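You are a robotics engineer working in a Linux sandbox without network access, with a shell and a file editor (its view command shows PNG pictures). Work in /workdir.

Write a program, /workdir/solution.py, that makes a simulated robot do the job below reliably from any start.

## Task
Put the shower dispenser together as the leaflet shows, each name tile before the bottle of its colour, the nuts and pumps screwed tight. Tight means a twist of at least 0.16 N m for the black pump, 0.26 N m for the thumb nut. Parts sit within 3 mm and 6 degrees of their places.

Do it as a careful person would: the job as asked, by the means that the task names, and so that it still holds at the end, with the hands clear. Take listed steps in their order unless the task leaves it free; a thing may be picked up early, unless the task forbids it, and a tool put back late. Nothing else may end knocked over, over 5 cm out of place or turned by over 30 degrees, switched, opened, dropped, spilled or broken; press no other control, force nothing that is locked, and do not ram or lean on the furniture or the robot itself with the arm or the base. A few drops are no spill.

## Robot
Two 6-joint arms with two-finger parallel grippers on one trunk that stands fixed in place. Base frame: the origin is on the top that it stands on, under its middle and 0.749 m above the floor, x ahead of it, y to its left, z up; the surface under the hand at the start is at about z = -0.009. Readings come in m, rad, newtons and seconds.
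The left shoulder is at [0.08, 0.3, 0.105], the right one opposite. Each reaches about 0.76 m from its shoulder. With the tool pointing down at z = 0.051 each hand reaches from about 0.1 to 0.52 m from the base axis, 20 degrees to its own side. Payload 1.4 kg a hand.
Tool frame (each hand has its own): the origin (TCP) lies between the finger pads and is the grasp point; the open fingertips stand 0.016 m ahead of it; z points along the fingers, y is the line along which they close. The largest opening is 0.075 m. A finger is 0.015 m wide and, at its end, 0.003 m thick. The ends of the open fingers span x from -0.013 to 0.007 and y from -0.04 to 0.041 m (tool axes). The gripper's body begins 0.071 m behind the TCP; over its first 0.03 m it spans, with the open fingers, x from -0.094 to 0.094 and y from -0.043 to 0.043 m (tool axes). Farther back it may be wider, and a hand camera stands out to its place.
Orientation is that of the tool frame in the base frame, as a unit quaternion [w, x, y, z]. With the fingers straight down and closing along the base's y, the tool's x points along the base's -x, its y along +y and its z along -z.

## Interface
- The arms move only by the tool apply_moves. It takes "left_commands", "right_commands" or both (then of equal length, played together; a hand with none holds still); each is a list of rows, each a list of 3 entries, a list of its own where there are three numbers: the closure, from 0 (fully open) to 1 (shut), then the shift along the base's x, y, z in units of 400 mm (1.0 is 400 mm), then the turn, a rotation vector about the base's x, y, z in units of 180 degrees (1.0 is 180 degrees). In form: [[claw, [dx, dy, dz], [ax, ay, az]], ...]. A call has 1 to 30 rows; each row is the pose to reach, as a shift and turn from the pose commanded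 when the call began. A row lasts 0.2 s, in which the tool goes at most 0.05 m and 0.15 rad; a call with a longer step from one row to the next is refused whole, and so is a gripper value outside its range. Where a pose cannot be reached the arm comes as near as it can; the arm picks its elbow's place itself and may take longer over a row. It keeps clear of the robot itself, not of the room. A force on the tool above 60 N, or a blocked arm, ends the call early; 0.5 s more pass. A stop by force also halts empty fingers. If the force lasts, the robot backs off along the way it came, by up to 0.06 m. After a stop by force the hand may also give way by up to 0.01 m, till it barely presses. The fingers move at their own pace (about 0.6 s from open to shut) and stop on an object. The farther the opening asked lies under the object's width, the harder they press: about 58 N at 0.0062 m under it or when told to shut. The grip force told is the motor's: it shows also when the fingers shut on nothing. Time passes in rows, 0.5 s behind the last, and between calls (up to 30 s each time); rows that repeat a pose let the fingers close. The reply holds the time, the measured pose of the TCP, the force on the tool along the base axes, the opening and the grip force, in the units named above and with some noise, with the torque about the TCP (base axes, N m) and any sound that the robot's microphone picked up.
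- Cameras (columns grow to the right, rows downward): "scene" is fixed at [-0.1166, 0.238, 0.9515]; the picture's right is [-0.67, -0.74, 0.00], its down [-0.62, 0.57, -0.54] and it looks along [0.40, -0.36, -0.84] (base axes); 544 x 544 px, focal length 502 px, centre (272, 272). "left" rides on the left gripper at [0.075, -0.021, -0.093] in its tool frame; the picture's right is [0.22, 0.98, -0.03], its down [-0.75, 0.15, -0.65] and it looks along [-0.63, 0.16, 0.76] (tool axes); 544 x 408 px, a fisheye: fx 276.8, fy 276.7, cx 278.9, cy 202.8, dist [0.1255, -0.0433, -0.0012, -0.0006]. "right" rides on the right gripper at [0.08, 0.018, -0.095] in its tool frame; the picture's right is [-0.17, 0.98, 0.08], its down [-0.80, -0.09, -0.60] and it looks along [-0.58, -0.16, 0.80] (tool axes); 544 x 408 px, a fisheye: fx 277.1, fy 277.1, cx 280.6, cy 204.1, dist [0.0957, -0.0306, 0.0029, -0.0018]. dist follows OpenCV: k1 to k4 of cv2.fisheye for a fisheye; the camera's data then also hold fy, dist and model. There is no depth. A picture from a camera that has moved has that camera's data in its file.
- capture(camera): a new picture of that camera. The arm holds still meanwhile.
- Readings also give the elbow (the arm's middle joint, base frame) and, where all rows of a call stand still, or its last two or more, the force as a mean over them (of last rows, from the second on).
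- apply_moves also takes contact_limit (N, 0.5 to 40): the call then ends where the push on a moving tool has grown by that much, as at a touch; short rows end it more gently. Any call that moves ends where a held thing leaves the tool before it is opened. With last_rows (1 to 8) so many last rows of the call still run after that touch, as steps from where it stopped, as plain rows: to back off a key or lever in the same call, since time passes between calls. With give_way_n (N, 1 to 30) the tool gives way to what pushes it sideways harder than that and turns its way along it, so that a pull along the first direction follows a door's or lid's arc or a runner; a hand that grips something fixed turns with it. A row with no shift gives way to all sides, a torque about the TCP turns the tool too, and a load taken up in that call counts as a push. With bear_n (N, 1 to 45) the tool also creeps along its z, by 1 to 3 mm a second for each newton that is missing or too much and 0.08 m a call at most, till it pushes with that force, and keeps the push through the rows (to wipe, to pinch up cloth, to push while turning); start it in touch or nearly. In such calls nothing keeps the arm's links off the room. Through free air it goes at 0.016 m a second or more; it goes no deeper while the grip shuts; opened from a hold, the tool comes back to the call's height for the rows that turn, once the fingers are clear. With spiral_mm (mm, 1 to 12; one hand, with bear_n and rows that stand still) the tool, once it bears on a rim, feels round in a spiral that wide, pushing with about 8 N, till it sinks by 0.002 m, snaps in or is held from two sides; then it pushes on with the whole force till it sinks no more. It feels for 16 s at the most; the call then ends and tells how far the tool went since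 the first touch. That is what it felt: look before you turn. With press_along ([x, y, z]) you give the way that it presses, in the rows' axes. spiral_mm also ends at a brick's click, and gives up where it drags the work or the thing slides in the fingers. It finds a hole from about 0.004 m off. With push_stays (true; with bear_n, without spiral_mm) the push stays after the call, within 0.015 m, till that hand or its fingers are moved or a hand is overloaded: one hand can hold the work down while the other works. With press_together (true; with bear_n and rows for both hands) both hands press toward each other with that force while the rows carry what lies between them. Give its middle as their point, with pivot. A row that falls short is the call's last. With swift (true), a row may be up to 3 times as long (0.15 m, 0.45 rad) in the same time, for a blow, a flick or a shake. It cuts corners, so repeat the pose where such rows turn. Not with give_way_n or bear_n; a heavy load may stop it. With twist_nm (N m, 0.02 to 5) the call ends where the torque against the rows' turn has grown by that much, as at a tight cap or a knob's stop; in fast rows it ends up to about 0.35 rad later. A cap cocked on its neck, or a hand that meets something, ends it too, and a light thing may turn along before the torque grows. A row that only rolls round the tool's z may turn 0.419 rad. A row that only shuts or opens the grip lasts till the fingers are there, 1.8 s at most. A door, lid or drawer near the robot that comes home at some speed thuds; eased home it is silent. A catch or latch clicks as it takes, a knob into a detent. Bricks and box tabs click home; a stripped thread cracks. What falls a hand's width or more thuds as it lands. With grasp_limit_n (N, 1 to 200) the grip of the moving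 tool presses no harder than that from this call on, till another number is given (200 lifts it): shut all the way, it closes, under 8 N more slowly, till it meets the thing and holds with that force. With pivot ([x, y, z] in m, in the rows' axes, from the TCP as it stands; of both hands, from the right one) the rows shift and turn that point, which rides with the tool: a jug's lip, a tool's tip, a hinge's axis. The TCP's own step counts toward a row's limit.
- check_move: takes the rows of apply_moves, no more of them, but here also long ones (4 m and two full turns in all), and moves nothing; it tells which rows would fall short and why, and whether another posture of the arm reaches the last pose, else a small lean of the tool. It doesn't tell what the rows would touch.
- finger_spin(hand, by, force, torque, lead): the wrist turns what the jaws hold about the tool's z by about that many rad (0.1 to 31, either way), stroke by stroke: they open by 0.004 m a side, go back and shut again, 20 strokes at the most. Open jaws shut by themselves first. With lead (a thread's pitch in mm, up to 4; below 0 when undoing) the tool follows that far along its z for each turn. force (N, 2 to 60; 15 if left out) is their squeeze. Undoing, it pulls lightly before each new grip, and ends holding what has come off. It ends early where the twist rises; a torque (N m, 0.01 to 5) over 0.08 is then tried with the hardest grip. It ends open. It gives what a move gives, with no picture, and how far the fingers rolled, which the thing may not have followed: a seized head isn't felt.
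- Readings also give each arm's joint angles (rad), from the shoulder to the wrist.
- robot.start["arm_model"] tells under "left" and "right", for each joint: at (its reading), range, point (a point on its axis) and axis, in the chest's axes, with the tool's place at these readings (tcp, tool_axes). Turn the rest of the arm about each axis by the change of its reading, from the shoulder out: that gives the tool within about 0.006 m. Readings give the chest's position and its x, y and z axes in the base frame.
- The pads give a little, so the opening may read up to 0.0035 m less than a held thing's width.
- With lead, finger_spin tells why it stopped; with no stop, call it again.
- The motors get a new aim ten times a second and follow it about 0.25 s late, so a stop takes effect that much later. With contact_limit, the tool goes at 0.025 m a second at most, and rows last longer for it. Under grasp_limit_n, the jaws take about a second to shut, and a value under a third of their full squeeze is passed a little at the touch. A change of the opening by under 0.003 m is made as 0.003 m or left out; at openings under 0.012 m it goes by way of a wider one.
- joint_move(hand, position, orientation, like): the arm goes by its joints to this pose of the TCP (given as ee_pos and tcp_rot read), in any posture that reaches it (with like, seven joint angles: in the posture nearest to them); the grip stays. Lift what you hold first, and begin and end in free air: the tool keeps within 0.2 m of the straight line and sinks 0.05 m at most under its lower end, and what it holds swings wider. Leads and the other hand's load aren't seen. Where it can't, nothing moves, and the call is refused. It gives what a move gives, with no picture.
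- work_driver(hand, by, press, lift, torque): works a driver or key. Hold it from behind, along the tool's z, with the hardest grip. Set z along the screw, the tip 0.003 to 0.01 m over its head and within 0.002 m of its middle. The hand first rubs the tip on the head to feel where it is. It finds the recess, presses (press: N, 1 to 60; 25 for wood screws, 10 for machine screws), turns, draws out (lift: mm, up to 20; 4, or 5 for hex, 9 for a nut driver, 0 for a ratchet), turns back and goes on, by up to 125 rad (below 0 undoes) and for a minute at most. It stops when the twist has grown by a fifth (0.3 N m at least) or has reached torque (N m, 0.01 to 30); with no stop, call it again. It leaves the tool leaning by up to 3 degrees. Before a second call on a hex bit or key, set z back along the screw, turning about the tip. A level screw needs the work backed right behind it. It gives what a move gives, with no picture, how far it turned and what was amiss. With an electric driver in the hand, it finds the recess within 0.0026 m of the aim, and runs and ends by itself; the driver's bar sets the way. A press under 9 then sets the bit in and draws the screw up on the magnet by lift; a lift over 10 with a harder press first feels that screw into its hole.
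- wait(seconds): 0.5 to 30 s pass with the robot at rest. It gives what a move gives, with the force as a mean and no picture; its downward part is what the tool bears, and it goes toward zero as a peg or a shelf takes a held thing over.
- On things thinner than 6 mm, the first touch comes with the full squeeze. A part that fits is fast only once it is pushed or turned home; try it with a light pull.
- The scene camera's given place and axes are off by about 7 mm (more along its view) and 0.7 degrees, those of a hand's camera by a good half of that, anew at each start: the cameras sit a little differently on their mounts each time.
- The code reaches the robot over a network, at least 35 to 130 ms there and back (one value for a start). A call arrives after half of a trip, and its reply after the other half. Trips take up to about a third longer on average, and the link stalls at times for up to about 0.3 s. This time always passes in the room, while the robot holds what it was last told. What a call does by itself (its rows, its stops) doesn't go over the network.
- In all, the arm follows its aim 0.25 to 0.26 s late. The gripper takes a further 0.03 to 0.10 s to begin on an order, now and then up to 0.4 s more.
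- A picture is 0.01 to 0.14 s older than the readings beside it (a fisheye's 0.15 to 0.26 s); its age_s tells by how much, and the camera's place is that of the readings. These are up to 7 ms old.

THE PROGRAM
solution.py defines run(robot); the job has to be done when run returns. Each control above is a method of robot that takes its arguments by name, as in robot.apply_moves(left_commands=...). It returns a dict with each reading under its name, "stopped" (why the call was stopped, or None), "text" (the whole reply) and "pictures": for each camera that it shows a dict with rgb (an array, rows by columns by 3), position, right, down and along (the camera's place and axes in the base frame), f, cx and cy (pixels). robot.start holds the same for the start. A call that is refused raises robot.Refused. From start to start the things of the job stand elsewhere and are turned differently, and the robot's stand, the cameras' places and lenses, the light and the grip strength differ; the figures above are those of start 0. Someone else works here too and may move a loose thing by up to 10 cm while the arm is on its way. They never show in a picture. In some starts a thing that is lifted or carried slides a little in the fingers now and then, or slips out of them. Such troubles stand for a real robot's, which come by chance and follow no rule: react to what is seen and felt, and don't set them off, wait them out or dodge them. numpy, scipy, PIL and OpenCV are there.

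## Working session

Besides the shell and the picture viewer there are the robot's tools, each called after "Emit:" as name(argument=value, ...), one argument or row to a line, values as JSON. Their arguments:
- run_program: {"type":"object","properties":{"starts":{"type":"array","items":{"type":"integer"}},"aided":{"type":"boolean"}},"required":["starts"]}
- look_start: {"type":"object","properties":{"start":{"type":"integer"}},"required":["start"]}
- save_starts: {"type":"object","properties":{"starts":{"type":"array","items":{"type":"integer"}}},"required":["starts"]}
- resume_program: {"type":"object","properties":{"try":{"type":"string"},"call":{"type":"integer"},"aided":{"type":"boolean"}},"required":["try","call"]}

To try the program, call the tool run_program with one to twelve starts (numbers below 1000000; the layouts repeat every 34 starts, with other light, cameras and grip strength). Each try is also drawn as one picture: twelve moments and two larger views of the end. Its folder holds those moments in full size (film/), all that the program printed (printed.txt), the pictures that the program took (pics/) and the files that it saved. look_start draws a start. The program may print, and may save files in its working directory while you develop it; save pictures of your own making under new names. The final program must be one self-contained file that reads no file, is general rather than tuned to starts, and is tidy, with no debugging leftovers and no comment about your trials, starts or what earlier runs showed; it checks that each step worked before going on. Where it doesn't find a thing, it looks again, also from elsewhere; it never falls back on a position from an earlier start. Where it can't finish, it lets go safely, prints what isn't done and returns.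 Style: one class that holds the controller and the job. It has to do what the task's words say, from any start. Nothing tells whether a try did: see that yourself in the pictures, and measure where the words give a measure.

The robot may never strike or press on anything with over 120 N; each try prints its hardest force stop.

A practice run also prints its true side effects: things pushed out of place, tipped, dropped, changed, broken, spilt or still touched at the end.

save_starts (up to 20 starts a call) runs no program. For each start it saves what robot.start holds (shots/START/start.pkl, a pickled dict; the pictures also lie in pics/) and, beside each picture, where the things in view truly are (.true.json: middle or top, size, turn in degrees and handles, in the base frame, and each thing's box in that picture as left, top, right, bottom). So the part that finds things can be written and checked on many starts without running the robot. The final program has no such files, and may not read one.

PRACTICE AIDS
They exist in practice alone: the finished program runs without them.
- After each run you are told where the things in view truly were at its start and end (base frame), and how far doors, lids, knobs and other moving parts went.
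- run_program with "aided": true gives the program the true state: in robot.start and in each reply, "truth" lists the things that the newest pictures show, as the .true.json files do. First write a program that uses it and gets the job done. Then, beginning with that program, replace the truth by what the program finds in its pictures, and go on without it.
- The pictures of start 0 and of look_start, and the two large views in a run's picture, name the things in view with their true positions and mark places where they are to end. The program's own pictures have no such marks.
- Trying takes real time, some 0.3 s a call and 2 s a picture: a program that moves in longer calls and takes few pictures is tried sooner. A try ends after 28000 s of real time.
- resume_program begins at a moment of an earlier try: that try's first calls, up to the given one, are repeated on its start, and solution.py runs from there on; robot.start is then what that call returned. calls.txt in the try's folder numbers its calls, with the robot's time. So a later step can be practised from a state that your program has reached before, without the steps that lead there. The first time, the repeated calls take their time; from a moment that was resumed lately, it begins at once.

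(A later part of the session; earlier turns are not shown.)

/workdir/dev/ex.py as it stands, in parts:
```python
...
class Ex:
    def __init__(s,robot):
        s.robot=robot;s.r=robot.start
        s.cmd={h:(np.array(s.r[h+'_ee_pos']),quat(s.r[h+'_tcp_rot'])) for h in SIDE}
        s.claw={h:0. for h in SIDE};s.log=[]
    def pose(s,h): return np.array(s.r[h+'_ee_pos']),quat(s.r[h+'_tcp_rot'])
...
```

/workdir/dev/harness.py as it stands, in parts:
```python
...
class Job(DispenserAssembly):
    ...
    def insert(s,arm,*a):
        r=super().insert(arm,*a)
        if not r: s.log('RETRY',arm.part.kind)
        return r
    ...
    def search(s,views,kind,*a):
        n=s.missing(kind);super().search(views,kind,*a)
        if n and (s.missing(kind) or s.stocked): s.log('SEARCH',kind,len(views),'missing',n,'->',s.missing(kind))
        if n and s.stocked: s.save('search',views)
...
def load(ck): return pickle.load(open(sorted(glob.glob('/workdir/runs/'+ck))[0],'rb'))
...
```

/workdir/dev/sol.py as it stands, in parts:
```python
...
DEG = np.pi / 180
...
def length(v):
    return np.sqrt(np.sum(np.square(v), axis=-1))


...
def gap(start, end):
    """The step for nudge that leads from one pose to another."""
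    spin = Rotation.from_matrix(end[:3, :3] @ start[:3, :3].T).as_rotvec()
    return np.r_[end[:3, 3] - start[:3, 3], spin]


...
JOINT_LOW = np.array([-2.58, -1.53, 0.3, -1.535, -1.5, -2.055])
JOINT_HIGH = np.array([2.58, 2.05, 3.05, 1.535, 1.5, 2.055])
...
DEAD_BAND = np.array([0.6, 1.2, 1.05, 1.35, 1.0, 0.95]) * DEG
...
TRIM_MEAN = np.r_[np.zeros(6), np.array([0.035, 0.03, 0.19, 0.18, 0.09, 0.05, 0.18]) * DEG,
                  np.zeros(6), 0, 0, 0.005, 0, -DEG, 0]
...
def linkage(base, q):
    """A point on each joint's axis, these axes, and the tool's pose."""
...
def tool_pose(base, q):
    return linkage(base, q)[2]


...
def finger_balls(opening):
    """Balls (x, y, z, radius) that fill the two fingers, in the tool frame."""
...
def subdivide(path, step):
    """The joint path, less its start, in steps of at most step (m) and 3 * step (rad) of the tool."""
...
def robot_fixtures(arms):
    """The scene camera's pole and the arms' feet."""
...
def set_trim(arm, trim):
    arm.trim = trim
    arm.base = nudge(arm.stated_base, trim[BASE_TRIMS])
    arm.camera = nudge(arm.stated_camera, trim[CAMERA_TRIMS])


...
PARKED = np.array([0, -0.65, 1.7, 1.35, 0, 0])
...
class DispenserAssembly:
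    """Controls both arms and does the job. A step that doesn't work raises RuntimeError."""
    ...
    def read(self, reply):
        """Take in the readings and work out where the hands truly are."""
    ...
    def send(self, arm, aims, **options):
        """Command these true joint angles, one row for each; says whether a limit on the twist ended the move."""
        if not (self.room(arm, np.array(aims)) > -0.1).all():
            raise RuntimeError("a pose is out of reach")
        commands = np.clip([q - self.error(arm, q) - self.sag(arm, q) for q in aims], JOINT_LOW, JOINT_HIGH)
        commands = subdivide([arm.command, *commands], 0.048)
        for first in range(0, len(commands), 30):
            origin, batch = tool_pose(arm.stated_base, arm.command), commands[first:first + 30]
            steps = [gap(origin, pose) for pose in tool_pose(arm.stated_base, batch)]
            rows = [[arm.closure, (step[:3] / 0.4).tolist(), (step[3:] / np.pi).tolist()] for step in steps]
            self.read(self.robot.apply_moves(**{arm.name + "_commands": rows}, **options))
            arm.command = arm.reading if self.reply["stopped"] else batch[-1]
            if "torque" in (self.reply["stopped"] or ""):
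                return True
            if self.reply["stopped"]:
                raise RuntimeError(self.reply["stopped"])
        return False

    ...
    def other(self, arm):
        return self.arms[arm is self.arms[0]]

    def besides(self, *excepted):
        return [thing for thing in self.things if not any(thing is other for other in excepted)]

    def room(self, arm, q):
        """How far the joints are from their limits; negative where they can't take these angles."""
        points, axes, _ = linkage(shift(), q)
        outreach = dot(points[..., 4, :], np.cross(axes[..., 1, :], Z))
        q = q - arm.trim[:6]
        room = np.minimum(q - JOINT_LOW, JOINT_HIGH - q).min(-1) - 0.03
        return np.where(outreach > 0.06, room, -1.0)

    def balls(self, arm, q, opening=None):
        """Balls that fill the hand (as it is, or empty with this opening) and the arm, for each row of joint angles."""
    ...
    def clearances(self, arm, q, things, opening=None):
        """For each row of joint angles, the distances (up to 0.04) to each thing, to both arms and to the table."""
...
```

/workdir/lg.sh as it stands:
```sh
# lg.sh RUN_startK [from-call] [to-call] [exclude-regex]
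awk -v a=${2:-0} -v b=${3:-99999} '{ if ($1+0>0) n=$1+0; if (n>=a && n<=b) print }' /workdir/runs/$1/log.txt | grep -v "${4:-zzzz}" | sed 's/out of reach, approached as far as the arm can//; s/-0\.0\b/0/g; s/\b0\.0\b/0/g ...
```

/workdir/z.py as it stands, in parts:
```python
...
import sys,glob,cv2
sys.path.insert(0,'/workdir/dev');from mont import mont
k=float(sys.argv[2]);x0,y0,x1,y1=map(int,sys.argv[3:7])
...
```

```bash
cd /workdir
cat > solution.py <<'E'
import sys
sys.path.insert(0,'/workdir/dev')
from harness import *
def run(robot):
    j=DispenserAssembly(robot);rng=np.random.default_rng(int(abs(robot.start['left_ee_pos'][0])*1e4));D=[]
    j.things=robot_fixtures(j.arms)
    def rows(arm,qs):
        o=tool_pose(arm.stated_base,arm.command)
        return [[arm.closure,(s[:3]/.4).tolist(),(s[3:]/np.pi).tolist()] for s in (gap(o,p) for p in tool_pose(arm.stated_base,np.array(qs)))]
    def both(f,**kw):
        Q=[f(a) for a in j.arms];j.read(robot.apply_moves(**{a.name+'_commands':rows(a,q) for a,q in zip(j.arms,Q) if q is not None},**kw))
        for a,q in zip(j.arms,Q):
            if q is not None: a.command=a.reading if j.reply['stopped'] else q[-1]
    def goto(qs):
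        P=[np.linspace(a.command,q,max(len(subdivide([b.command,r],.04)) for b,r in zip(j.arms,qs))+1)[1:] for a,q in zip(j.arms,qs)]
        for i in range(0,len(P[0]),30): both(lambda a:P[a is j.arms[1]][i:i+30])
    sg=np.array([1,1,-1,1,1,1])
    def dither(amps=np.linspace(1.6,.7,8),rep=2):
        both(lambda a:[a.command+sg*DEAD_BAND*x*(-1)**i for i,x in enumerate(amps) for _ in range(rep)]+[a.command]);return [(a.reading-a.command)/DEG for a in j.arms]
    for a in j.arms:
        set_trim(a,0*TRIM_MEAN+np.r_[np.zeros(10),1e-9,np.zeros(14)]);a.closure=.5
    j.things=robot_fixtures(j.arms)
    goto([np.r_[a.command[0],0,1.3,1.45,a.command[4:]] for a in j.arms]);goto([PARKED]*2)
    # self collision map
    for rep in range(12):
        arm=j.arms[rep%2];oth=j.other(arm)
        qo=PARKED if rep<6 else np.array([-oth.side*rng.uniform(.3,.9),rng.uniform(-.3,.3),rng.uniform(1.1,1.4),rng.uniform(.3,1),rng.uniform(-.8,.8),rng.uniform(-1.5,1.5)])
        goto([PARKED if a is arm else qo for a in j.arms]);n=0
        while n<28:
            q=rng.uniform(JOINT_LOW+.1,JOINT_HIGH-.1,(300,6));T=tool_pose(arm.base,q)
            q=q[(T[:,2,2]<.1)&(T[:,2,3]>0)&(T[:,2,3]<.35)&(T[:,0,3]>-.1)&(j.room(arm,q)>0)]
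            if not len(q): continue
            c=j.clearances(arm,q,j.things);cc=c[:,:-1].min(1) if rep<6 else c[:,-2]
            for g in q[(cc<0)&(cc>-.02)&(c[:,-1]>-.01)][:3]:
                path=subdivide([PARKED,np.r_[g[0]*.5,0,1.3,1,g[4:]*.5],g,g+.1*(g-np.r_[g[0]*.5,0,1.3,1,g[4:]*.5])],.004)
                path=path[np.logical_and.accumulate(j.room(arm,path)>0)]
                k=np.flatnonzero(j.clearances(arm,path,j.things)[:,:-1].min(1)<0)
                if not len(k) or k[0]<60: continue
                k=k[0];idx=np.r_[np.linspace(0,k-36,10)[1:].astype(int),np.arange(k-32,k+9,2)];idx=idx[idx<len(path)]
                try: r=robot.check_move(**{arm.name+'_commands':rows(arm,path[idx])});D.append(('map',arm.name,path[idx],oth.reading,r['text']))
                except robot.Refused as e: print(e)
                n+=1
    print(D[0][-1]);print(D[1][-1])
    goto([PARKED]*2)
    A=np.array([-.2,.1,1.25,1.3,0,0]);B=np.array([0,-.5,2.3,0.1,.2,.1]);C=np.array([0,.3,1.2,.6,-.3,.4]);mir=np.array([-1,1,1,1,-1,-1])
    L=j.arms[0];only=lambda qs:(lambda a:qs if a is L else None)
    goto([A,A*mir]);print('base',dither()[0]);print('base',dither()[0])
    for k in range(2):
        both(only([A+[0,0,0,x,0,0] for x in(.1,.2,.3,.35)]));print(j.reply['text'].split('\n')[0][:200]);goto([A,A*mir]);print('desync',dither()[0])
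        t=j.reply['clock'];want=L.reading
        try:
            r=robot.joint_move(hand='left',position=j.reply['left_ee_pos'],orientation=j.reply['left_tcp_rot']);j.read(r);L.command=want;print('jm',r['clock']-t,(L.reading-want)/DEG,r['text'][:150])
        except robot.Refused as e: print(e)
        goto([A,A*mir]);print('after jm',dither()[0])
    for k in range(2):
        both(only([A+[0,0,0,0,0,x] for x in np.arange(1,8)*.11]),twist_nm=.02);print(j.reply['stopped']);goto([A,A*mir]);print('after twist',dither())
    for k in range(2):
        both(only([A+[0,-x,0,0,0,0] for x in np.arange(1,6)*.005]),contact_limit=.5);print(j.reply['stopped']);goto([A,A*mir]);print('after touch',dither())
    for a in j.arms:
        want=a.reading;j.read(robot.joint_move(hand=a.name,position=j.reply[a.name+'_ee_pos'],orientation=j.reply[a.name+'_tcp_rot']));a.command=want
    for name,q in zip('ABC',(A,B,C)):
        goto([q,q*mir])
        for k in range(4):
            for tag,amps in(('B1',np.linspace(1.6,.7,8)),('B2',np.linspace(1.35,.8,14))):
                both(lambda a:[(q if a is L else q*mir)+rng.uniform(-1,1,6)*DEG]);D.append((tag,name,dither(amps)))
        for k in range(90):
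            rep=1+(k>=60);s={a.name:a.reading for a in j.arms}
            amp={a.name:np.where(rng.random(6)<.5+np.clip(((q if a is L else q*mir)-a.reading)*10,-.4,.4),1,-1)*rng.uniform(.9,2.3 if rep==1 else 1.7,6)*(rng.random(6)<.55) for a in j.arms}
            both(lambda a:[s[a.name]+amp[a.name]*DEAD_BAND]*rep+[s[a.name]])
            for a in j.arms: D.append(('pulse',name,a.name,rep,amp[a.name],(a.reading-s[a.name])/DEG,s[a.name]))
    pickle.dump(D,open('d.pkl','wb'))
E
cd dev && python - <<'E'
from harness import *
j,n,T=load('029_start5/ck_0269_mishap*')
for a in j.arms: print(a.name,a.q,a.tool[:3,3],j.room(a,a.q),j.clearances(a,a.q[None],j.things).min())
print([ (t.kind,t.pose[:2,3]) for t in j.things if t.kind in('nut','walls','leaflet')])
j,n,T=load('029_start5/ck_0287_mishap*')
for a in j.arms: print(a.name,a.q,a.tool[:3,3],j.room(a,a.q),j.clearances(a,a.q[None],j.things).min())
for f in sorted(glob.glob('../runs/029_start3/ck*mishap*'))[:2]:
  j,n,T=load(f[8:]);print(f)
  for a in j.arms: print(a.name,a.q,a.tool[:3,3],j.room(a,a.q),j.clearances(a,a.q[None],j.besides(a.part)).min(),a.part and a.part.kind)
j,n,T=load('029_start10/ck_*end*')
for a in j.arms: print(a.name,a.q,a.trim[:6]/DEG,a.tool[:3,3],j.room(a,a.q))
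E
```

```text
left [-0.008 -0.649  1.702  1.352 -0.001 -0.014] [0.223 0.296 0.295] 0.12897259484251114 0.04
right [ 0.99   0.023  1.495  1.396 -0.057 -1.891] [ 0.274 -0.035  0.22 ] 0.1371400938396066 0.04
[('walls', array([0.304, 0.042])), ('leaflet', array([0.468, 0.03 ])), ('nut', array([-0.046,  0.087])), ('nut', array([ 0.348, -0.002]))]
left [-2.464  0.196  1.942  1.088 -0.347  0.12 ] [-0.098  0.095  0.063] 0.08637295378796253 0.036223738954903086
right [ 0.002 -0.651  1.699  1.353  0.004 -0.006] [ 0.234 -0.299  0.292] 0.1803230266456324 0.04
../runs/029_start3/ck_0752_mishap.pkl
left [ 0.004 -0.654  1.712  1.34   0.022  0.014] [0.232 0.297 0.287] 0.16700485560702252 0.039350383525739656 None
right [ 1.321  0.706  1.579  1.514  1.404 -1.015] [0.312 0.005 0.158] 0.007839985271536093 -0.019554336921313215 pump
left [ 0.002 -0.645  1.673  1.258 -0.001 -0.029] [ 0.11   0.669 -1.384 -5.628 -0.057 -1.506] [0.235 0.298 0.308] 0.14907079093306488
right [ 0.015 -0.651  1.703  1.356  0.011 -0.004] [-0.363 -0.102  0.733  0.824 -0.942 -4.115] [ 0.245 -0.299  0.283] 0.1633268953171512
```

Emit:
run_program(
  starts=[1,9,11],
)

```text
start 1: the program ran to its end; ended at 613 s after 704 calls; force stops 0; side effects: none; picture: runs/030_start1/film.png
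truly, at the start (base frame, m): orange bottle middle [0.548, 0.301, 0.058], turned 127.0 degrees; orange name tile middle [0.304, 0.329, 0.014], turned 58.0 degrees; cream bottle middle [0.407, -0.017, 0.058], turned 25.0 degrees; cream name tile middle [0.264, 0.264, 0.014], turned 58.0 degrees; teal bottle middle [0.153, 0.199, 0.058], turned 147.0 degrees; teal name tile middle [0.345, 0.393, 0.014], turned 58.0 degrees; locking bar middle [0.145, -0.005, 0.008], turned 84.0 degrees; black pump middle [0.293, -0.344, 0.013], turned -178.0 degrees; black pump middle [0.34, -0.464, 0.013], turned -91.0 degrees; black pump middle [0.187, -0.368, 0.018], turned -75.0 degrees; thumb nut middle [0.152, -0.327, -0.002], turned 18.0 degrees; thumb nut middle [0.539, -0.293, -0.002], turned -42.0 degrees; pump holder middle [0.295, -0.285, 0.041], turned -57.0 degrees; tile holder middle [0.304, 0.329, -0.001], turned -122.0 degrees; dispenser stand middle [0.281, 0.005, 0.057], turned -96.0 degrees; leaflet middle [0.616, -0.016, 0.116], turned -91.0 degrees
truly, at the end (base frame, m): orange bottle middle [0.548, 0.301, 0.058], turned 127.0 degrees; orange name tile middle [0.304, 0.329, 0.014], turned 58.0 degrees; cream bottle middle [0.407, -0.017, 0.058], turned 25.0 degrees; cream name tile middle [0.264, 0.264, 0.014], turned 58.0 degrees; teal bottle middle [0.153, 0.199, 0.058], turned 147.0 degrees; teal name tile middle [0.345, 0.393, 0.014], turned 58.0 degrees; locking bar middle [0.145, -0.005, 0.008], turned 84.0 degrees; black pump middle [0.293, -0.344, 0.013], turned -178.0 degrees; black pump middle [0.34, -0.464, 0.013], turned -91.0 degrees; black pump middle [0.187, -0.368, 0.018], turned -75.0 degrees; thumb nut middle [0.152, -0.327, -0.002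], turned 18.0 degrees; thumb nut middle [0.539, -0.293, -0.002], turned -42.0 degrees; tile holder middle [0.304, 0.329, -0.001], turned -122.0 degrees; pump holder middle [0.295, -0.285, 0.041], turned -57.0 degrees; leaflet middle [0.616, -0.016, 0.116], turned -91.0 degrees
every row is in reach
left hand would fall short: row 28 (row 28: the arm would meet the robot's body; short by 0.003 m and 0.0 rad; no clear posture reaches the last pose from here; it does with the tool turned by [-0.087, -0.14, -0.209] rad about the base axes)
base [-0.057  0.344  0.286  0.     0.103  0.172]
base [-0.115  0.172  0.286 -0.057  0.103 -0.   ]
clock: 94.8
desync [-0.057 -0.401  3.953 -9.511  0.103 -0.   ]
jm 0.9000000000000057 [0. 0. 0. 0. 0. 0.] clock: 101.0
left_ee_pos: [0.4274, 0.2255, 0.2422]
left_tcp_rot: [0.292, 0.096, 0.951, -0.03]
left_contact_force: [0.7, -0.1, 0.7]
left_ft_torque: [-0
after jm [ 0.172  0.172  0.286 -0.172 -0.012  0.115]
clock: 107.3
desync [-0.115 -0.802  4.354 -9.167 -0.184 -0.115]
jm 0.7999999999999972 [ 0.     0.     0.     0.     0.057 -0.057] clock: 113.5
left_ee_pos: [0.4245, 0.2258, 0.242]
left_tcp_rot: [0.289, 0.095, 0.952, -0.029]
left_contact_force: [-0.1, 0.3, 0.4]
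left_ft_torque: [0.
after jm [-0.115  0.057  0.458  0.115 -0.012 -0.172]
None
after twist [array([ 0.172,  0.172,  0.   ,  0.344, -0.012, -0.   ]), array([ 0.057,  0.172,  0.172, -0.057,  0.126,  0.   ])]
None
after twist [array([ 0.057, -0.057,  0.172,  0.344,  0.103, -0.   ]), array([0.115, 0.172, 0.286, 0.   , 0.012, 0.   ])]
stopped in row 3 (left hand): the force on the tool changed by as much as was asked; the commanded pose now lies on the row's line, as far along as the tool got
after touch [array([-0.057, -0.401,  1.261, -1.261, -0.126, -0.115]), array([0.229, 0.286, 0.573, 0.   , 0.126, 0.115])]
stopped in row 2 (left hand): the force on the tool changed by as much as was asked; the commanded pose now lies on the row's line, as far along as the tool got
after touch [array([ 0.057, -0.344,  1.203, -1.089,  0.218,  0.115]), array([ 0.057,  0.172,  1.261, -0.401,  0.126,  0.115])]

start 9: the program ran to its end; ended at 541 s after 708 calls; force stops 0; side effects: none; picture: runs/030_start9/film.png
truly, at the start (base frame, m): orange bottle middle [0.496, -0.127, 0.055], turned -88.0 degrees; orange name tile middle [0.268, 0.162, 0.013], turned 101.0 degrees; cream bottle middle [0.434, 0.145, 0.055], turned 139.0 degrees; cream name tile middle [0.254, 0.234, 0.013], turned 101.0 degrees; teal bottle middle [0.1, -0.034, 0.055], turned -58.0 degrees; teal name tile middle [0.241, 0.306, 0.013], turned 101.0 degrees; locking bar middle [0.249, -0.1, 0.007], turned 94.0 degrees; black pump middle [0.307, -0.429, 0.003], turned 151.0 degrees; black pump middle [0.372, -0.555, 0.017], turned -7.0 degrees; black pump middle [0.273, -0.377, 0.004], turned 176.0 degrees; thumb nut middle [0.131, -0.239, -0.002], turned 148.0 degrees; thumb nut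 middle [0.189, -0.402, -0.002], turned -12.0 degrees; tile holder middle [0.254, 0.234, -0.002], turned -79.0 degrees; dispenser stand middle [0.365, -0.137, 0.054], turned -101.0 degrees; pump holder middle [0.464, -0.471, 0.039], turned -108.0 degrees; bar rest middle [0.246, -0.097, -0.003], turned -86.0 degrees
truly, at the end (base frame, m): orange bottle middle [0.496, -0.127, 0.055], turned -88.0 degrees; orange name tile middle [0.268, 0.162, 0.013], turned 101.0 degrees; cream bottle middle [0.434, 0.145, 0.055], turned 139.0 degrees; cream name tile middle [0.254, 0.234, 0.013], turned 101.0 degrees; teal bottle middle [0.1, -0.034, 0.055], turned -58.0 degrees; teal name tile middle [0.241, 0.306, 0.013], turned 101.0 degrees; locking bar middle [0.249, -0.1, 0.007], turned 94.0 degrees; black pump middle [0.307, -0.429, 0.003], turned 151.0 degrees; black pump middle [0.372, -0.555, 0.017], turned -7.0 degrees; black pump middle [0.273, -0.377, 0.004], turned 176.0 degrees; thumb nut middle [0.131, -0.239, -0.002], turned 148.0 degrees; thumb nut middle [0.189, -0.402, -0.002], turned -12.0 degrees; pump holder middle [0.464, -0.471, 0.039], turned -108.0 degrees; dispenser stand middle [0.365, -0.137, 0.054], turned -101.0 degrees; leaflet middle [0.673, -0.006, 0.118], turned -85.0 degrees; tile holder middle [0.254, 0.234, -0.002], turned -79.0 degrees
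left hand would fall short: row 20, 21, 22, 23, 24, 25, 26, 27, 28, 29, 30 (row 20: the arm would meet the robot's body; short by 0.007 m and 0.017 rad; no clear posture reaches the last pose from here)
left hand would fall short: row 26, 27, 28, 29, 30 (row 26: the arm would meet the robot's body; short by 0.008 m and 0.035 rad; no clear posture reaches the last pose from here; it does with the tool turned by [-0.087, -0.105, 0.227] rad about the base axes)
base [0.057 0.344 0.172 0.115 0.103 0.115]
base [-0.057  0.172  0.286 -0.057 -0.012 -0.115]
clock: 61.9
desync [ 0.057 -0.802  4.469 -9.568  0.103  0.172]
jm 0.7000000000000028 [0.115 0.    0.    0.    0.    0.   ] clock: 67.8
left_ee_pos: [0.4262, 0.2263, 0.2417]
left_tcp_rot: [0.292, 0.096, 0.951, -0.029]
left_contact_force: [-0.1, 0.9, -0.1]
left_ft_torque: [0
after jm [-0.057  0.057  0.573 -0.172 -0.012 -0.   ]
clock: 73.7
desync [ 0.172 -1.031  3.782 -8.709  0.103  0.115]
jm 0.7000000000000028 [0.    0.    0.    0.    0.115 0.   ] clock: 79.5
left_ee_pos: [0.4239, 0.227, 0.2459]
left_tcp_rot: [0.292, 0.095, 0.951, -0.03]
left_contact_force: [0.6, 0.2, 0.0]
left_ft_torque: [-0.01
after jm [-0.057  0.286  0.286  0.115  0.103 -0.115]
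None
after twist [array([ 0.057,  0.172, -0.115, -0.057,  0.103, -0.172]), array([0.057, 0.057, 0.057, 0.   , 0.184, 0.   ])]
None
after twist [array([ 0.057,  0.057,  0.057,  0.   ,  0.103, -0.115]), array([ 0.057,  0.172,  0.   ,  0.115,  0.126, -0.115])]
stopped in row 3 (left hand): the force on the tool changed by as much as was asked; the commanded pose now lies on the row's line, as far along as the tool got
after touch [array([ 0.172, -0.115,  0.688, -0.802, -0.012,  0.115]), array([-0.057,  0.344,  0.401, -0.057,  0.184, -0.172])]
stopped in row 3 (left hand): the force on the tool changed by as much as was asked; the commanded pose now lies on the row's line, as far along as the tool got
after touch [array([-0.229, -0.745,  1.261, -1.375, -0.126, -0.115]), array([-0.172,  0.573,  0.401,  0.   ,  0.298, -0.286])]

start 11: the program ran to its end; ended at 555 s after 706 calls; force stops 0; side effects: none; picture: runs/030_start11/film.png
truly, at the start (base frame, m): orange bottle middle [0.407, 0.018, 0.061], turned 149.0 degrees; orange name tile middle [0.302, 0.045, 0.018], turned 140.0 degrees; cream bottle middle [0.455, -0.291, 0.061], turned -169.0 degrees; cream name tile middle [0.188, 0.142, 0.018], turned 140.0 degrees; teal bottle middle [0.366, 0.108, 0.061], turned -61.0 degrees; teal name tile middle [0.245, 0.094, 0.018], turned 140.0 degrees; locking bar middle [0.181, -0.156, 0.014], turned 97.0 degrees; black pump middle [0.181, -0.451, 0.009], turned -29.0 degrees; black pump middle [0.147, -0.627, 0.019], turned 95.0 degrees; black pump middle [0.263, -0.509, 0.019], turned 130.0 degrees; thumb nut middle [0.176, -0.61, 0.003], turned -170.0 degrees; thumb nut middle [0.469, -0.436, 0.003], turned 17.0 degrees; dispenser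 stand middle [0.345, -0.213, 0.06], turned -84.0 degrees; leaflet middle [0.61, -0.176, 0.137], turned -85.0 degrees; pump holder middle [0.33, -0.502, 0.045], turned -95.0 degrees; tile holder middle [0.245, 0.094, 0.004], turned -40.0 degrees
truly, at the end (base frame, m): orange bottle middle [0.407, 0.018, 0.061], turned 149.0 degrees; orange name tile middle [0.302, 0.045, 0.018], turned 140.0 degrees; cream bottle middle [0.455, -0.291, 0.061], turned -169.0 degrees; cream name tile middle [0.188, 0.142, 0.018], turned 140.0 degrees; teal bottle middle [0.366, 0.108, 0.061], turned -61.0 degrees; teal name tile middle [0.245, 0.094, 0.018], turned 140.0 degrees; locking bar middle [0.181, -0.156, 0.014], turned 97.0 degrees; black pump middle [0.181, -0.451, 0.009], turned -29.0 degrees; black pump middle [0.147, -0.627, 0.019], turned 95.0 degrees; black pump middle [0.263, -0.509, 0.019], turned 130.0 degrees; thumb nut middle [0.176, -0.61, 0.003], turned -170.0 degrees; thumb nut middle [0.469, -0.436, 0.003], turned 17.0 degrees; leaflet middle [0.61, -0.176, 0.137], turned -85.0 degrees; pump holder middle [0.33, -0.502, 0.045], turned -95.0 degrees; dispenser stand middle [0.345, -0.213, 0.06], turned -84.0 degrees
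every row is in reach
left hand would fall short: row 29, 30 (row 29: the arm would meet the robot's body; short by 0.006 m and 0.017 rad; no clear posture reaches the last pose from here; it does with the tool turned by [0.087, 0.244, -0.035] rad about the base axes)
base [ 0.057  0.057  0.172 -0.057  0.103  0.115]
base [ 0.172  0.172  0.286 -0.057  0.103 -0.   ]
clock: 66.9
desync [ 0.057 -0.745  3.953 -9.397  0.218  0.115]
jm 0.7999999999999972 [0.    0.115 0.    0.    0.057 0.   ] clock: 73.0
left_ee_pos: [0.4268, 0.2254, 0.2436]
left_tcp_rot: [0.292, 0.096, 0.951, -0.031]
left_contact_force: [0.3, 0.7, -0.5]
left_ft_torque: [0.
after jm [-0.057  0.286  0.286 -0.172  0.103 -0.   ]
clock: 78.9
desync [ 0.057 -1.031  4.354 -8.995  0.103 -0.115]
jm 0.7999999999999972 [0. 0. 0. 0. 0. 0.] clock: 84.8
left_ee_pos: [0.4235, 0.2266, 0.2422]
left_tcp_rot: [0.288, 0.094, 0.952, -0.029]
left_contact_force: [-0.3, 0.6, -0.3]
left_ft_torque: [0
after jm [-0.057  0.172  0.057 -0.057 -0.126 -0.172]
None
after twist [array([ 0.057, -0.057,  0.573, -0.286,  0.103,  0.115]), array([0.115, 0.286, 0.172, 0.   , 0.126, 0.   ])]
None
after twist [array([ 0.172,  0.172,  0.573, -0.172, -0.012, -0.   ]), array([0.057, 0.286, 0.057, 0.229, 0.012, 0.115])]
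stopped in row 3 (left hand): the force on the tool changed by as much as was asked; the commanded pose now lies on the row's line, as far along as the tool got
after touch [array([-0.057, -0.745,  1.203, -1.203, -0.126, -0.   ]), array([ 0.115,  0.286,  0.458,  0.115, -0.103,  0.   ])]
stopped in row 3 (left hand): the force on the tool changed by as much as was asked; the commanded pose now lies on the row's line, as far along as the tool got
after touch [array([ 0.057, -0.516,  1.089, -0.974,  0.103,  0.115]), array([ 0.115,  0.573,  0.688,  0.115, -0.103,  0.   ])]
```

```bash
cd /workdir
cd dev && cat > t_map.py <<'E'
from harness import *
import re
j,n,T=load('029_start5/ck_*stock*')
for a in j.arms: set_trim(a,0*TRIM_MEAN);a.opening=.0375
j.things=robot_fixtures(j.arms)
R=[]
for f in glob.glob('../runs/030*/d.pkl'):
    for d in pickle.load(open(f,'rb')):
        if d[0]!='map': continue
        arm=j.arms[d[1]=='right'];j.other(arm).q=d[3]
        m=re.search(r'\(row (\d+): ([^;]*); short by ([\d.]+)',d[4])
        k=int(m.group(1))-1 if m else len(d[2])-1
        c=j.clearances(arm,d[2][k][None],j.things)[0]
        R.append((m.group(2) if m else 'none',k,float(m.group(3)) if m else 0,c,d[2][k],d[1],d[3],d[2]))
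pickle.dump(R,open('map.pkl','wb'))
import collections
print(collections.Counter(r[0] for r in R))
names=['polefoot','rod','Lfoot','Rfoot','ownlinks','other']
for why in sorted({r[0] for r in R}):
    for i,nm in enumerate(names):
        v=np.array([r[3][i]+r[2]*(r[1]>9) for r in R if r[0]==why and r[3][:-1].argmin()==i])
        if len(v): print(why[-20:],nm,len(v),'early',sum(r[1]<=9 for r in R if r[0]==why and r[3][:-1].argmin()==i),np.percentile(v*1e3,[0,10,50,90,100]).round())
E
python t_map.py
```

```text
Counter({'the arm would meet the other arm': 441, "the arm would meet the robot's body": 331, 'none': 235, 'joint 6 at its end (1 is at the shoulder)': 9, 'joint 4 at its end (1 is at the shoulder)': 6, 'joint 4, 6 at its end (1 is at the shoulder)': 1})
 is at the shoulder) rod 1 early 0 [7. 7. 7. 7. 7.]
 is at the shoulder) Lfoot 1 early 1 [32. 32. 32. 32. 32.]
 is at the shoulder) other 4 early 0 [-1.  4. 20. 35. 38.]
 is at the shoulder) polefoot 1 early 1 [40. 40. 40. 40. 40.]
 is at the shoulder) polefoot 7 early 6 [30. 36. 40. 40. 40.]
 is at the shoulder) Rfoot 2 early 2 [32. 33. 36. 39. 39.]
none polefoot 39 early 0 [-25. -21. -14.  -6.   4.]
none rod 40 early 0 [-26. -18. -10.  -2.   2.]
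none Lfoot 3 early 0 [-10. -10.  -9.  -6.  -6.]
none ownlinks 23 early 0 [-17. -14. -10.  -5.  -2.]
none other 130 early 0 [-27. -19.  -9.  -1.   6.]
d meet the other arm polefoot 37 early 10 [40. 40. 44. 48. 51.]
d meet the other arm rod 2 early 0 [4. 4. 4. 4. 4.]
d meet the other arm Lfoot 18 early 0 [ 3.  4. 13. 27. 43.]
d meet the other arm Rfoot 6 early 0 [ 9. 10. 12. 30. 42.]
d meet the other arm other 378 early 20 [-17.  -7.  13.  38.  50.]
eet the robot's body polefoot 15 early 1 [-12. -10.  -4.  22.  40.]
eet the robot's body rod 118 early 0 [-26. -17.  -8.  -1.  30.]
eet the robot's body Lfoot 85 early 0 [-18.  -2.   8.  20.  47.]
eet the robot's body Rfoot 83 early 0 [-14.  -1.   7.  20.  28.]
eet the robot's body ownlinks 28 early 0 [-6. -1.  4. 10. 13.]
eet the robot's body other 2 early 0 [-8. -7. -1.  4.  6.]
```

```bash
cd /workdir/dev && cat > t_map2.py <<'E'
from harness import *
import collections
j,n,T=load('029_start5/ck_*stock*')
for a in j.arms: set_trim(a,0*TRIM_MEAN);a.opening=.0375
R=pickle.load(open('map.pkl','rb'))
nf=len(finger_balls(.03))
lab=['finger']*nf+['plate']*12+['motor']*3+['stalk']*3+['cam']+['upper']*3+['elbow']*2+['fore']*3+['knuck','wrist','foot0','foot1','sh']
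def B(arm,q):
    h,l=j.balls(arm,q[None]);p=linkage(arm.base,q)[0];return np.r_[h[0],l[0],[np.r_[p[0]-.06*Z,.05],np.r_[p[0]-.02*Z,.05],np.r_[p[1],.042]]]
G=collections.defaultdict(list)
for why,k,sh,c,q,nm,qo,path in R:
    arm=j.arms[nm=='right']
    if 'other arm' in why and k>9:
        a,b=B(arm,q),B(j.other(arm),qo);d=length(a[:,None,:3]-b[:,:3])-a[:,3:]-b[:,3];i,m=np.unravel_index(d.argmin(),d.shape);G['O',lab[i],lab[m]].append(d.min()+sh*.7)
    if 'body' in why and k>9 and c[:2].min()>.01:
        a=B(arm,q);b=a[-13:][[0,1,2,3,10,11,12]];lb=np.array(lab[-13:])[[0,1,2,3,10,11,12]];idx=np.r_[0:len(a)-13,len(a)-4];a=a[idx];d=length(a[:,None,:3]-b[:,:3])-a[:,3:]-b[:,3];i,m=np.unravel_index(d.argmin(),d.shape);G['B',lab[idx[i]],str(lb[m])].append(d.min()+sh*.7)
for k,v in sorted(G.items()): print(k,len(v),np.percentile(np.array(v)*1e3,[0,20,50,80,100]).round())
E
python t_map2.py
```

```text
('B', 'cam', 'elbow') 1 [115. 115. 115. 115. 115.]
('B', 'cam', 'foot0') 5 [-13.   4.  13.  17.  29.]
('B', 'cam', 'foot1') 5 [-1.  0. 10. 12. 14.]
('B', 'cam', 'sh') 77 [-9. -4. -1.  5. 30.]
('B', 'cam', 'upper') 35 [-8. -1.  3. 10. 33.]
('B', 'finger', 'foot0') 1 [29. 29. 29. 29. 29.]
('B', 'finger', 'sh') 32 [ 2.  5.  9. 20. 53.]
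('B', 'motor', 'elbow') 2 [177. 189. 206. 223. 234.]
('B', 'motor', 'sh') 11 [-4. -2. -1.  1. 13.]
('B', 'motor', 'upper') 1 [224. 224. 224. 224. 224.]
('B', 'plate', 'foot0') 1 [4. 4. 4. 4. 4.]
('B', 'plate', 'foot1') 1 [11. 11. 11. 11. 11.]
('B', 'plate', 'sh') 26 [ 3.  5. 10. 32. 60.]
('B', 'wrist', 'elbow') 4 [204. 206. 209. 211. 214.]
('O', 'cam', 'cam') 2 [-12. -10.  -7.  -4.  -2.]
('O', 'cam', 'finger') 4 [-13. -13.  -5.   4.   6.]
('O', 'cam', 'plate') 1 [-16. -16. -16. -16. -16.]
('O', 'cam', 'sh') 2 [-9. -6. -1.  3.  6.]
('O', 'cam', 'upper') 12 [-17. -14.  -7.  -4.   4.]
('O', 'finger', 'cam') 14 [-31. -21. -13.  -7.   5.]
('O', 'finger', 'elbow') 8 [ 2.  6.  7. 14. 39.]
('O', 'finger', 'finger') 22 [-20. -16. -10.  -7.  -2.]
('O', 'finger', 'fore') 2 [1. 2. 5. 7. 8.]
('O', 'finger', 'knuck') 1 [16. 16. 16. 16. 16.]
('O', 'finger', 'motor') 21 [-32. -29. -20.  -2.   4.]
('O', 'finger', 'plate') 11 [-19. -15. -14. -10.  -3.]
('O', 'finger', 'sh') 13 [ 4.  8.  8. 12. 18.]
('O', 'finger', 'stalk') 2 [-7. -6. -5. -3. -2.]
('O', 'finger', 'upper') 35 [-7. -4.  0.  5. 13.]
('O', 'finger', 'wrist') 1 [1. 1. 1. 1. 1.]
('O', 'fore', 'finger') 1 [17. 17. 17. 17. 17.]
('O', 'knuck', 'finger') 7 [14. 15. 17. 19. 20.]
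('O', 'motor', 'cam') 1 [-4. -4. -4. -4. -4.]
('O', 'motor', 'finger') 45 [-30. -22.   1.  11.  22.]
('O', 'motor', 'plate') 2 [-32. -30. -28. -25. -24.]
('O', 'motor', 'wrist') 1 [-4. -4. -4. -4. -4.]
('O', 'plate', 'cam') 4 [-19. -17. -10.  -4.  -2.]
('O', 'plate', 'elbow') 1 [1. 1. 1. 1. 1.]
('O', 'plate', 'finger') 50 [-20. -13. -10.  -5.  -1.]
('O', 'plate', 'motor') 2 [-23. -19. -12.  -6.  -2.]
('O', 'plate', 'plate') 6 [-19. -18. -14. -12.   3.]
('O', 'plate', 'sh') 1 [5. 5. 5. 5. 5.]
('O', 'plate', 'stalk') 1 [-8. -8. -8. -8. -8.]
('O', 'plate', 'upper') 3 [-7. -6. -3. -1.  0.]
('O', 'stalk', 'finger') 4 [-13. -12.  -9.  -5.  -1.]
('O', 'wrist', 'cam') 30 [-14. -11.  -8.  -4.   3.]
('O', 'wrist', 'elbow') 14 [-11.  -8.  -2.  12.  22.]
('O', 'wrist', 'finger') 51 [-10.  -4.   0.   2.   9.]
('O', 'wrist', 'fore') 5 [-5.  4.  9. 13. 17.]
('O', 'wrist', 'knuck') 1 [3. 3. 3. 3. 3.]
('O', 'wrist', 'motor') 2 [-4. -3. -3. -3. -3.]
('O', 'wrist', 'plate') 5 [-10.  -9.  -8.  -3.   2.]
('O', 'wrist', 'stalk') 1 [-5. -5. -5. -5. -5.]
('O', 'wrist', 'upper') 16 [-11.  -8.  -1.   1.   4.]
('O', 'wrist', 'wrist') 6 [-18. -17. -16. -15.  -3.]
```

```bash
cd /workdir && ls && wc -l src/*.py
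```

```text
build.py
data
dev
lay.py
lg.sh
m.py
pics
runs
shots
solution.py
src
start0
v
z.py
  111 src/00_geometry.py
  122 src/10_arm.py
  116 src/20_shapes.py
  102 src/25_parts.py
  147 src/30_vision.py
  133 src/35_calibration.py
  133 src/40_finding.py
   51 src/45_grips.py
  107 src/50_motion.py
   76 src/55_paths.py
  231 src/60_seeing.py
   70 src/65_planning.py
  215 src/70_handling.py
   82 src/80_job.py
 1696 total
```

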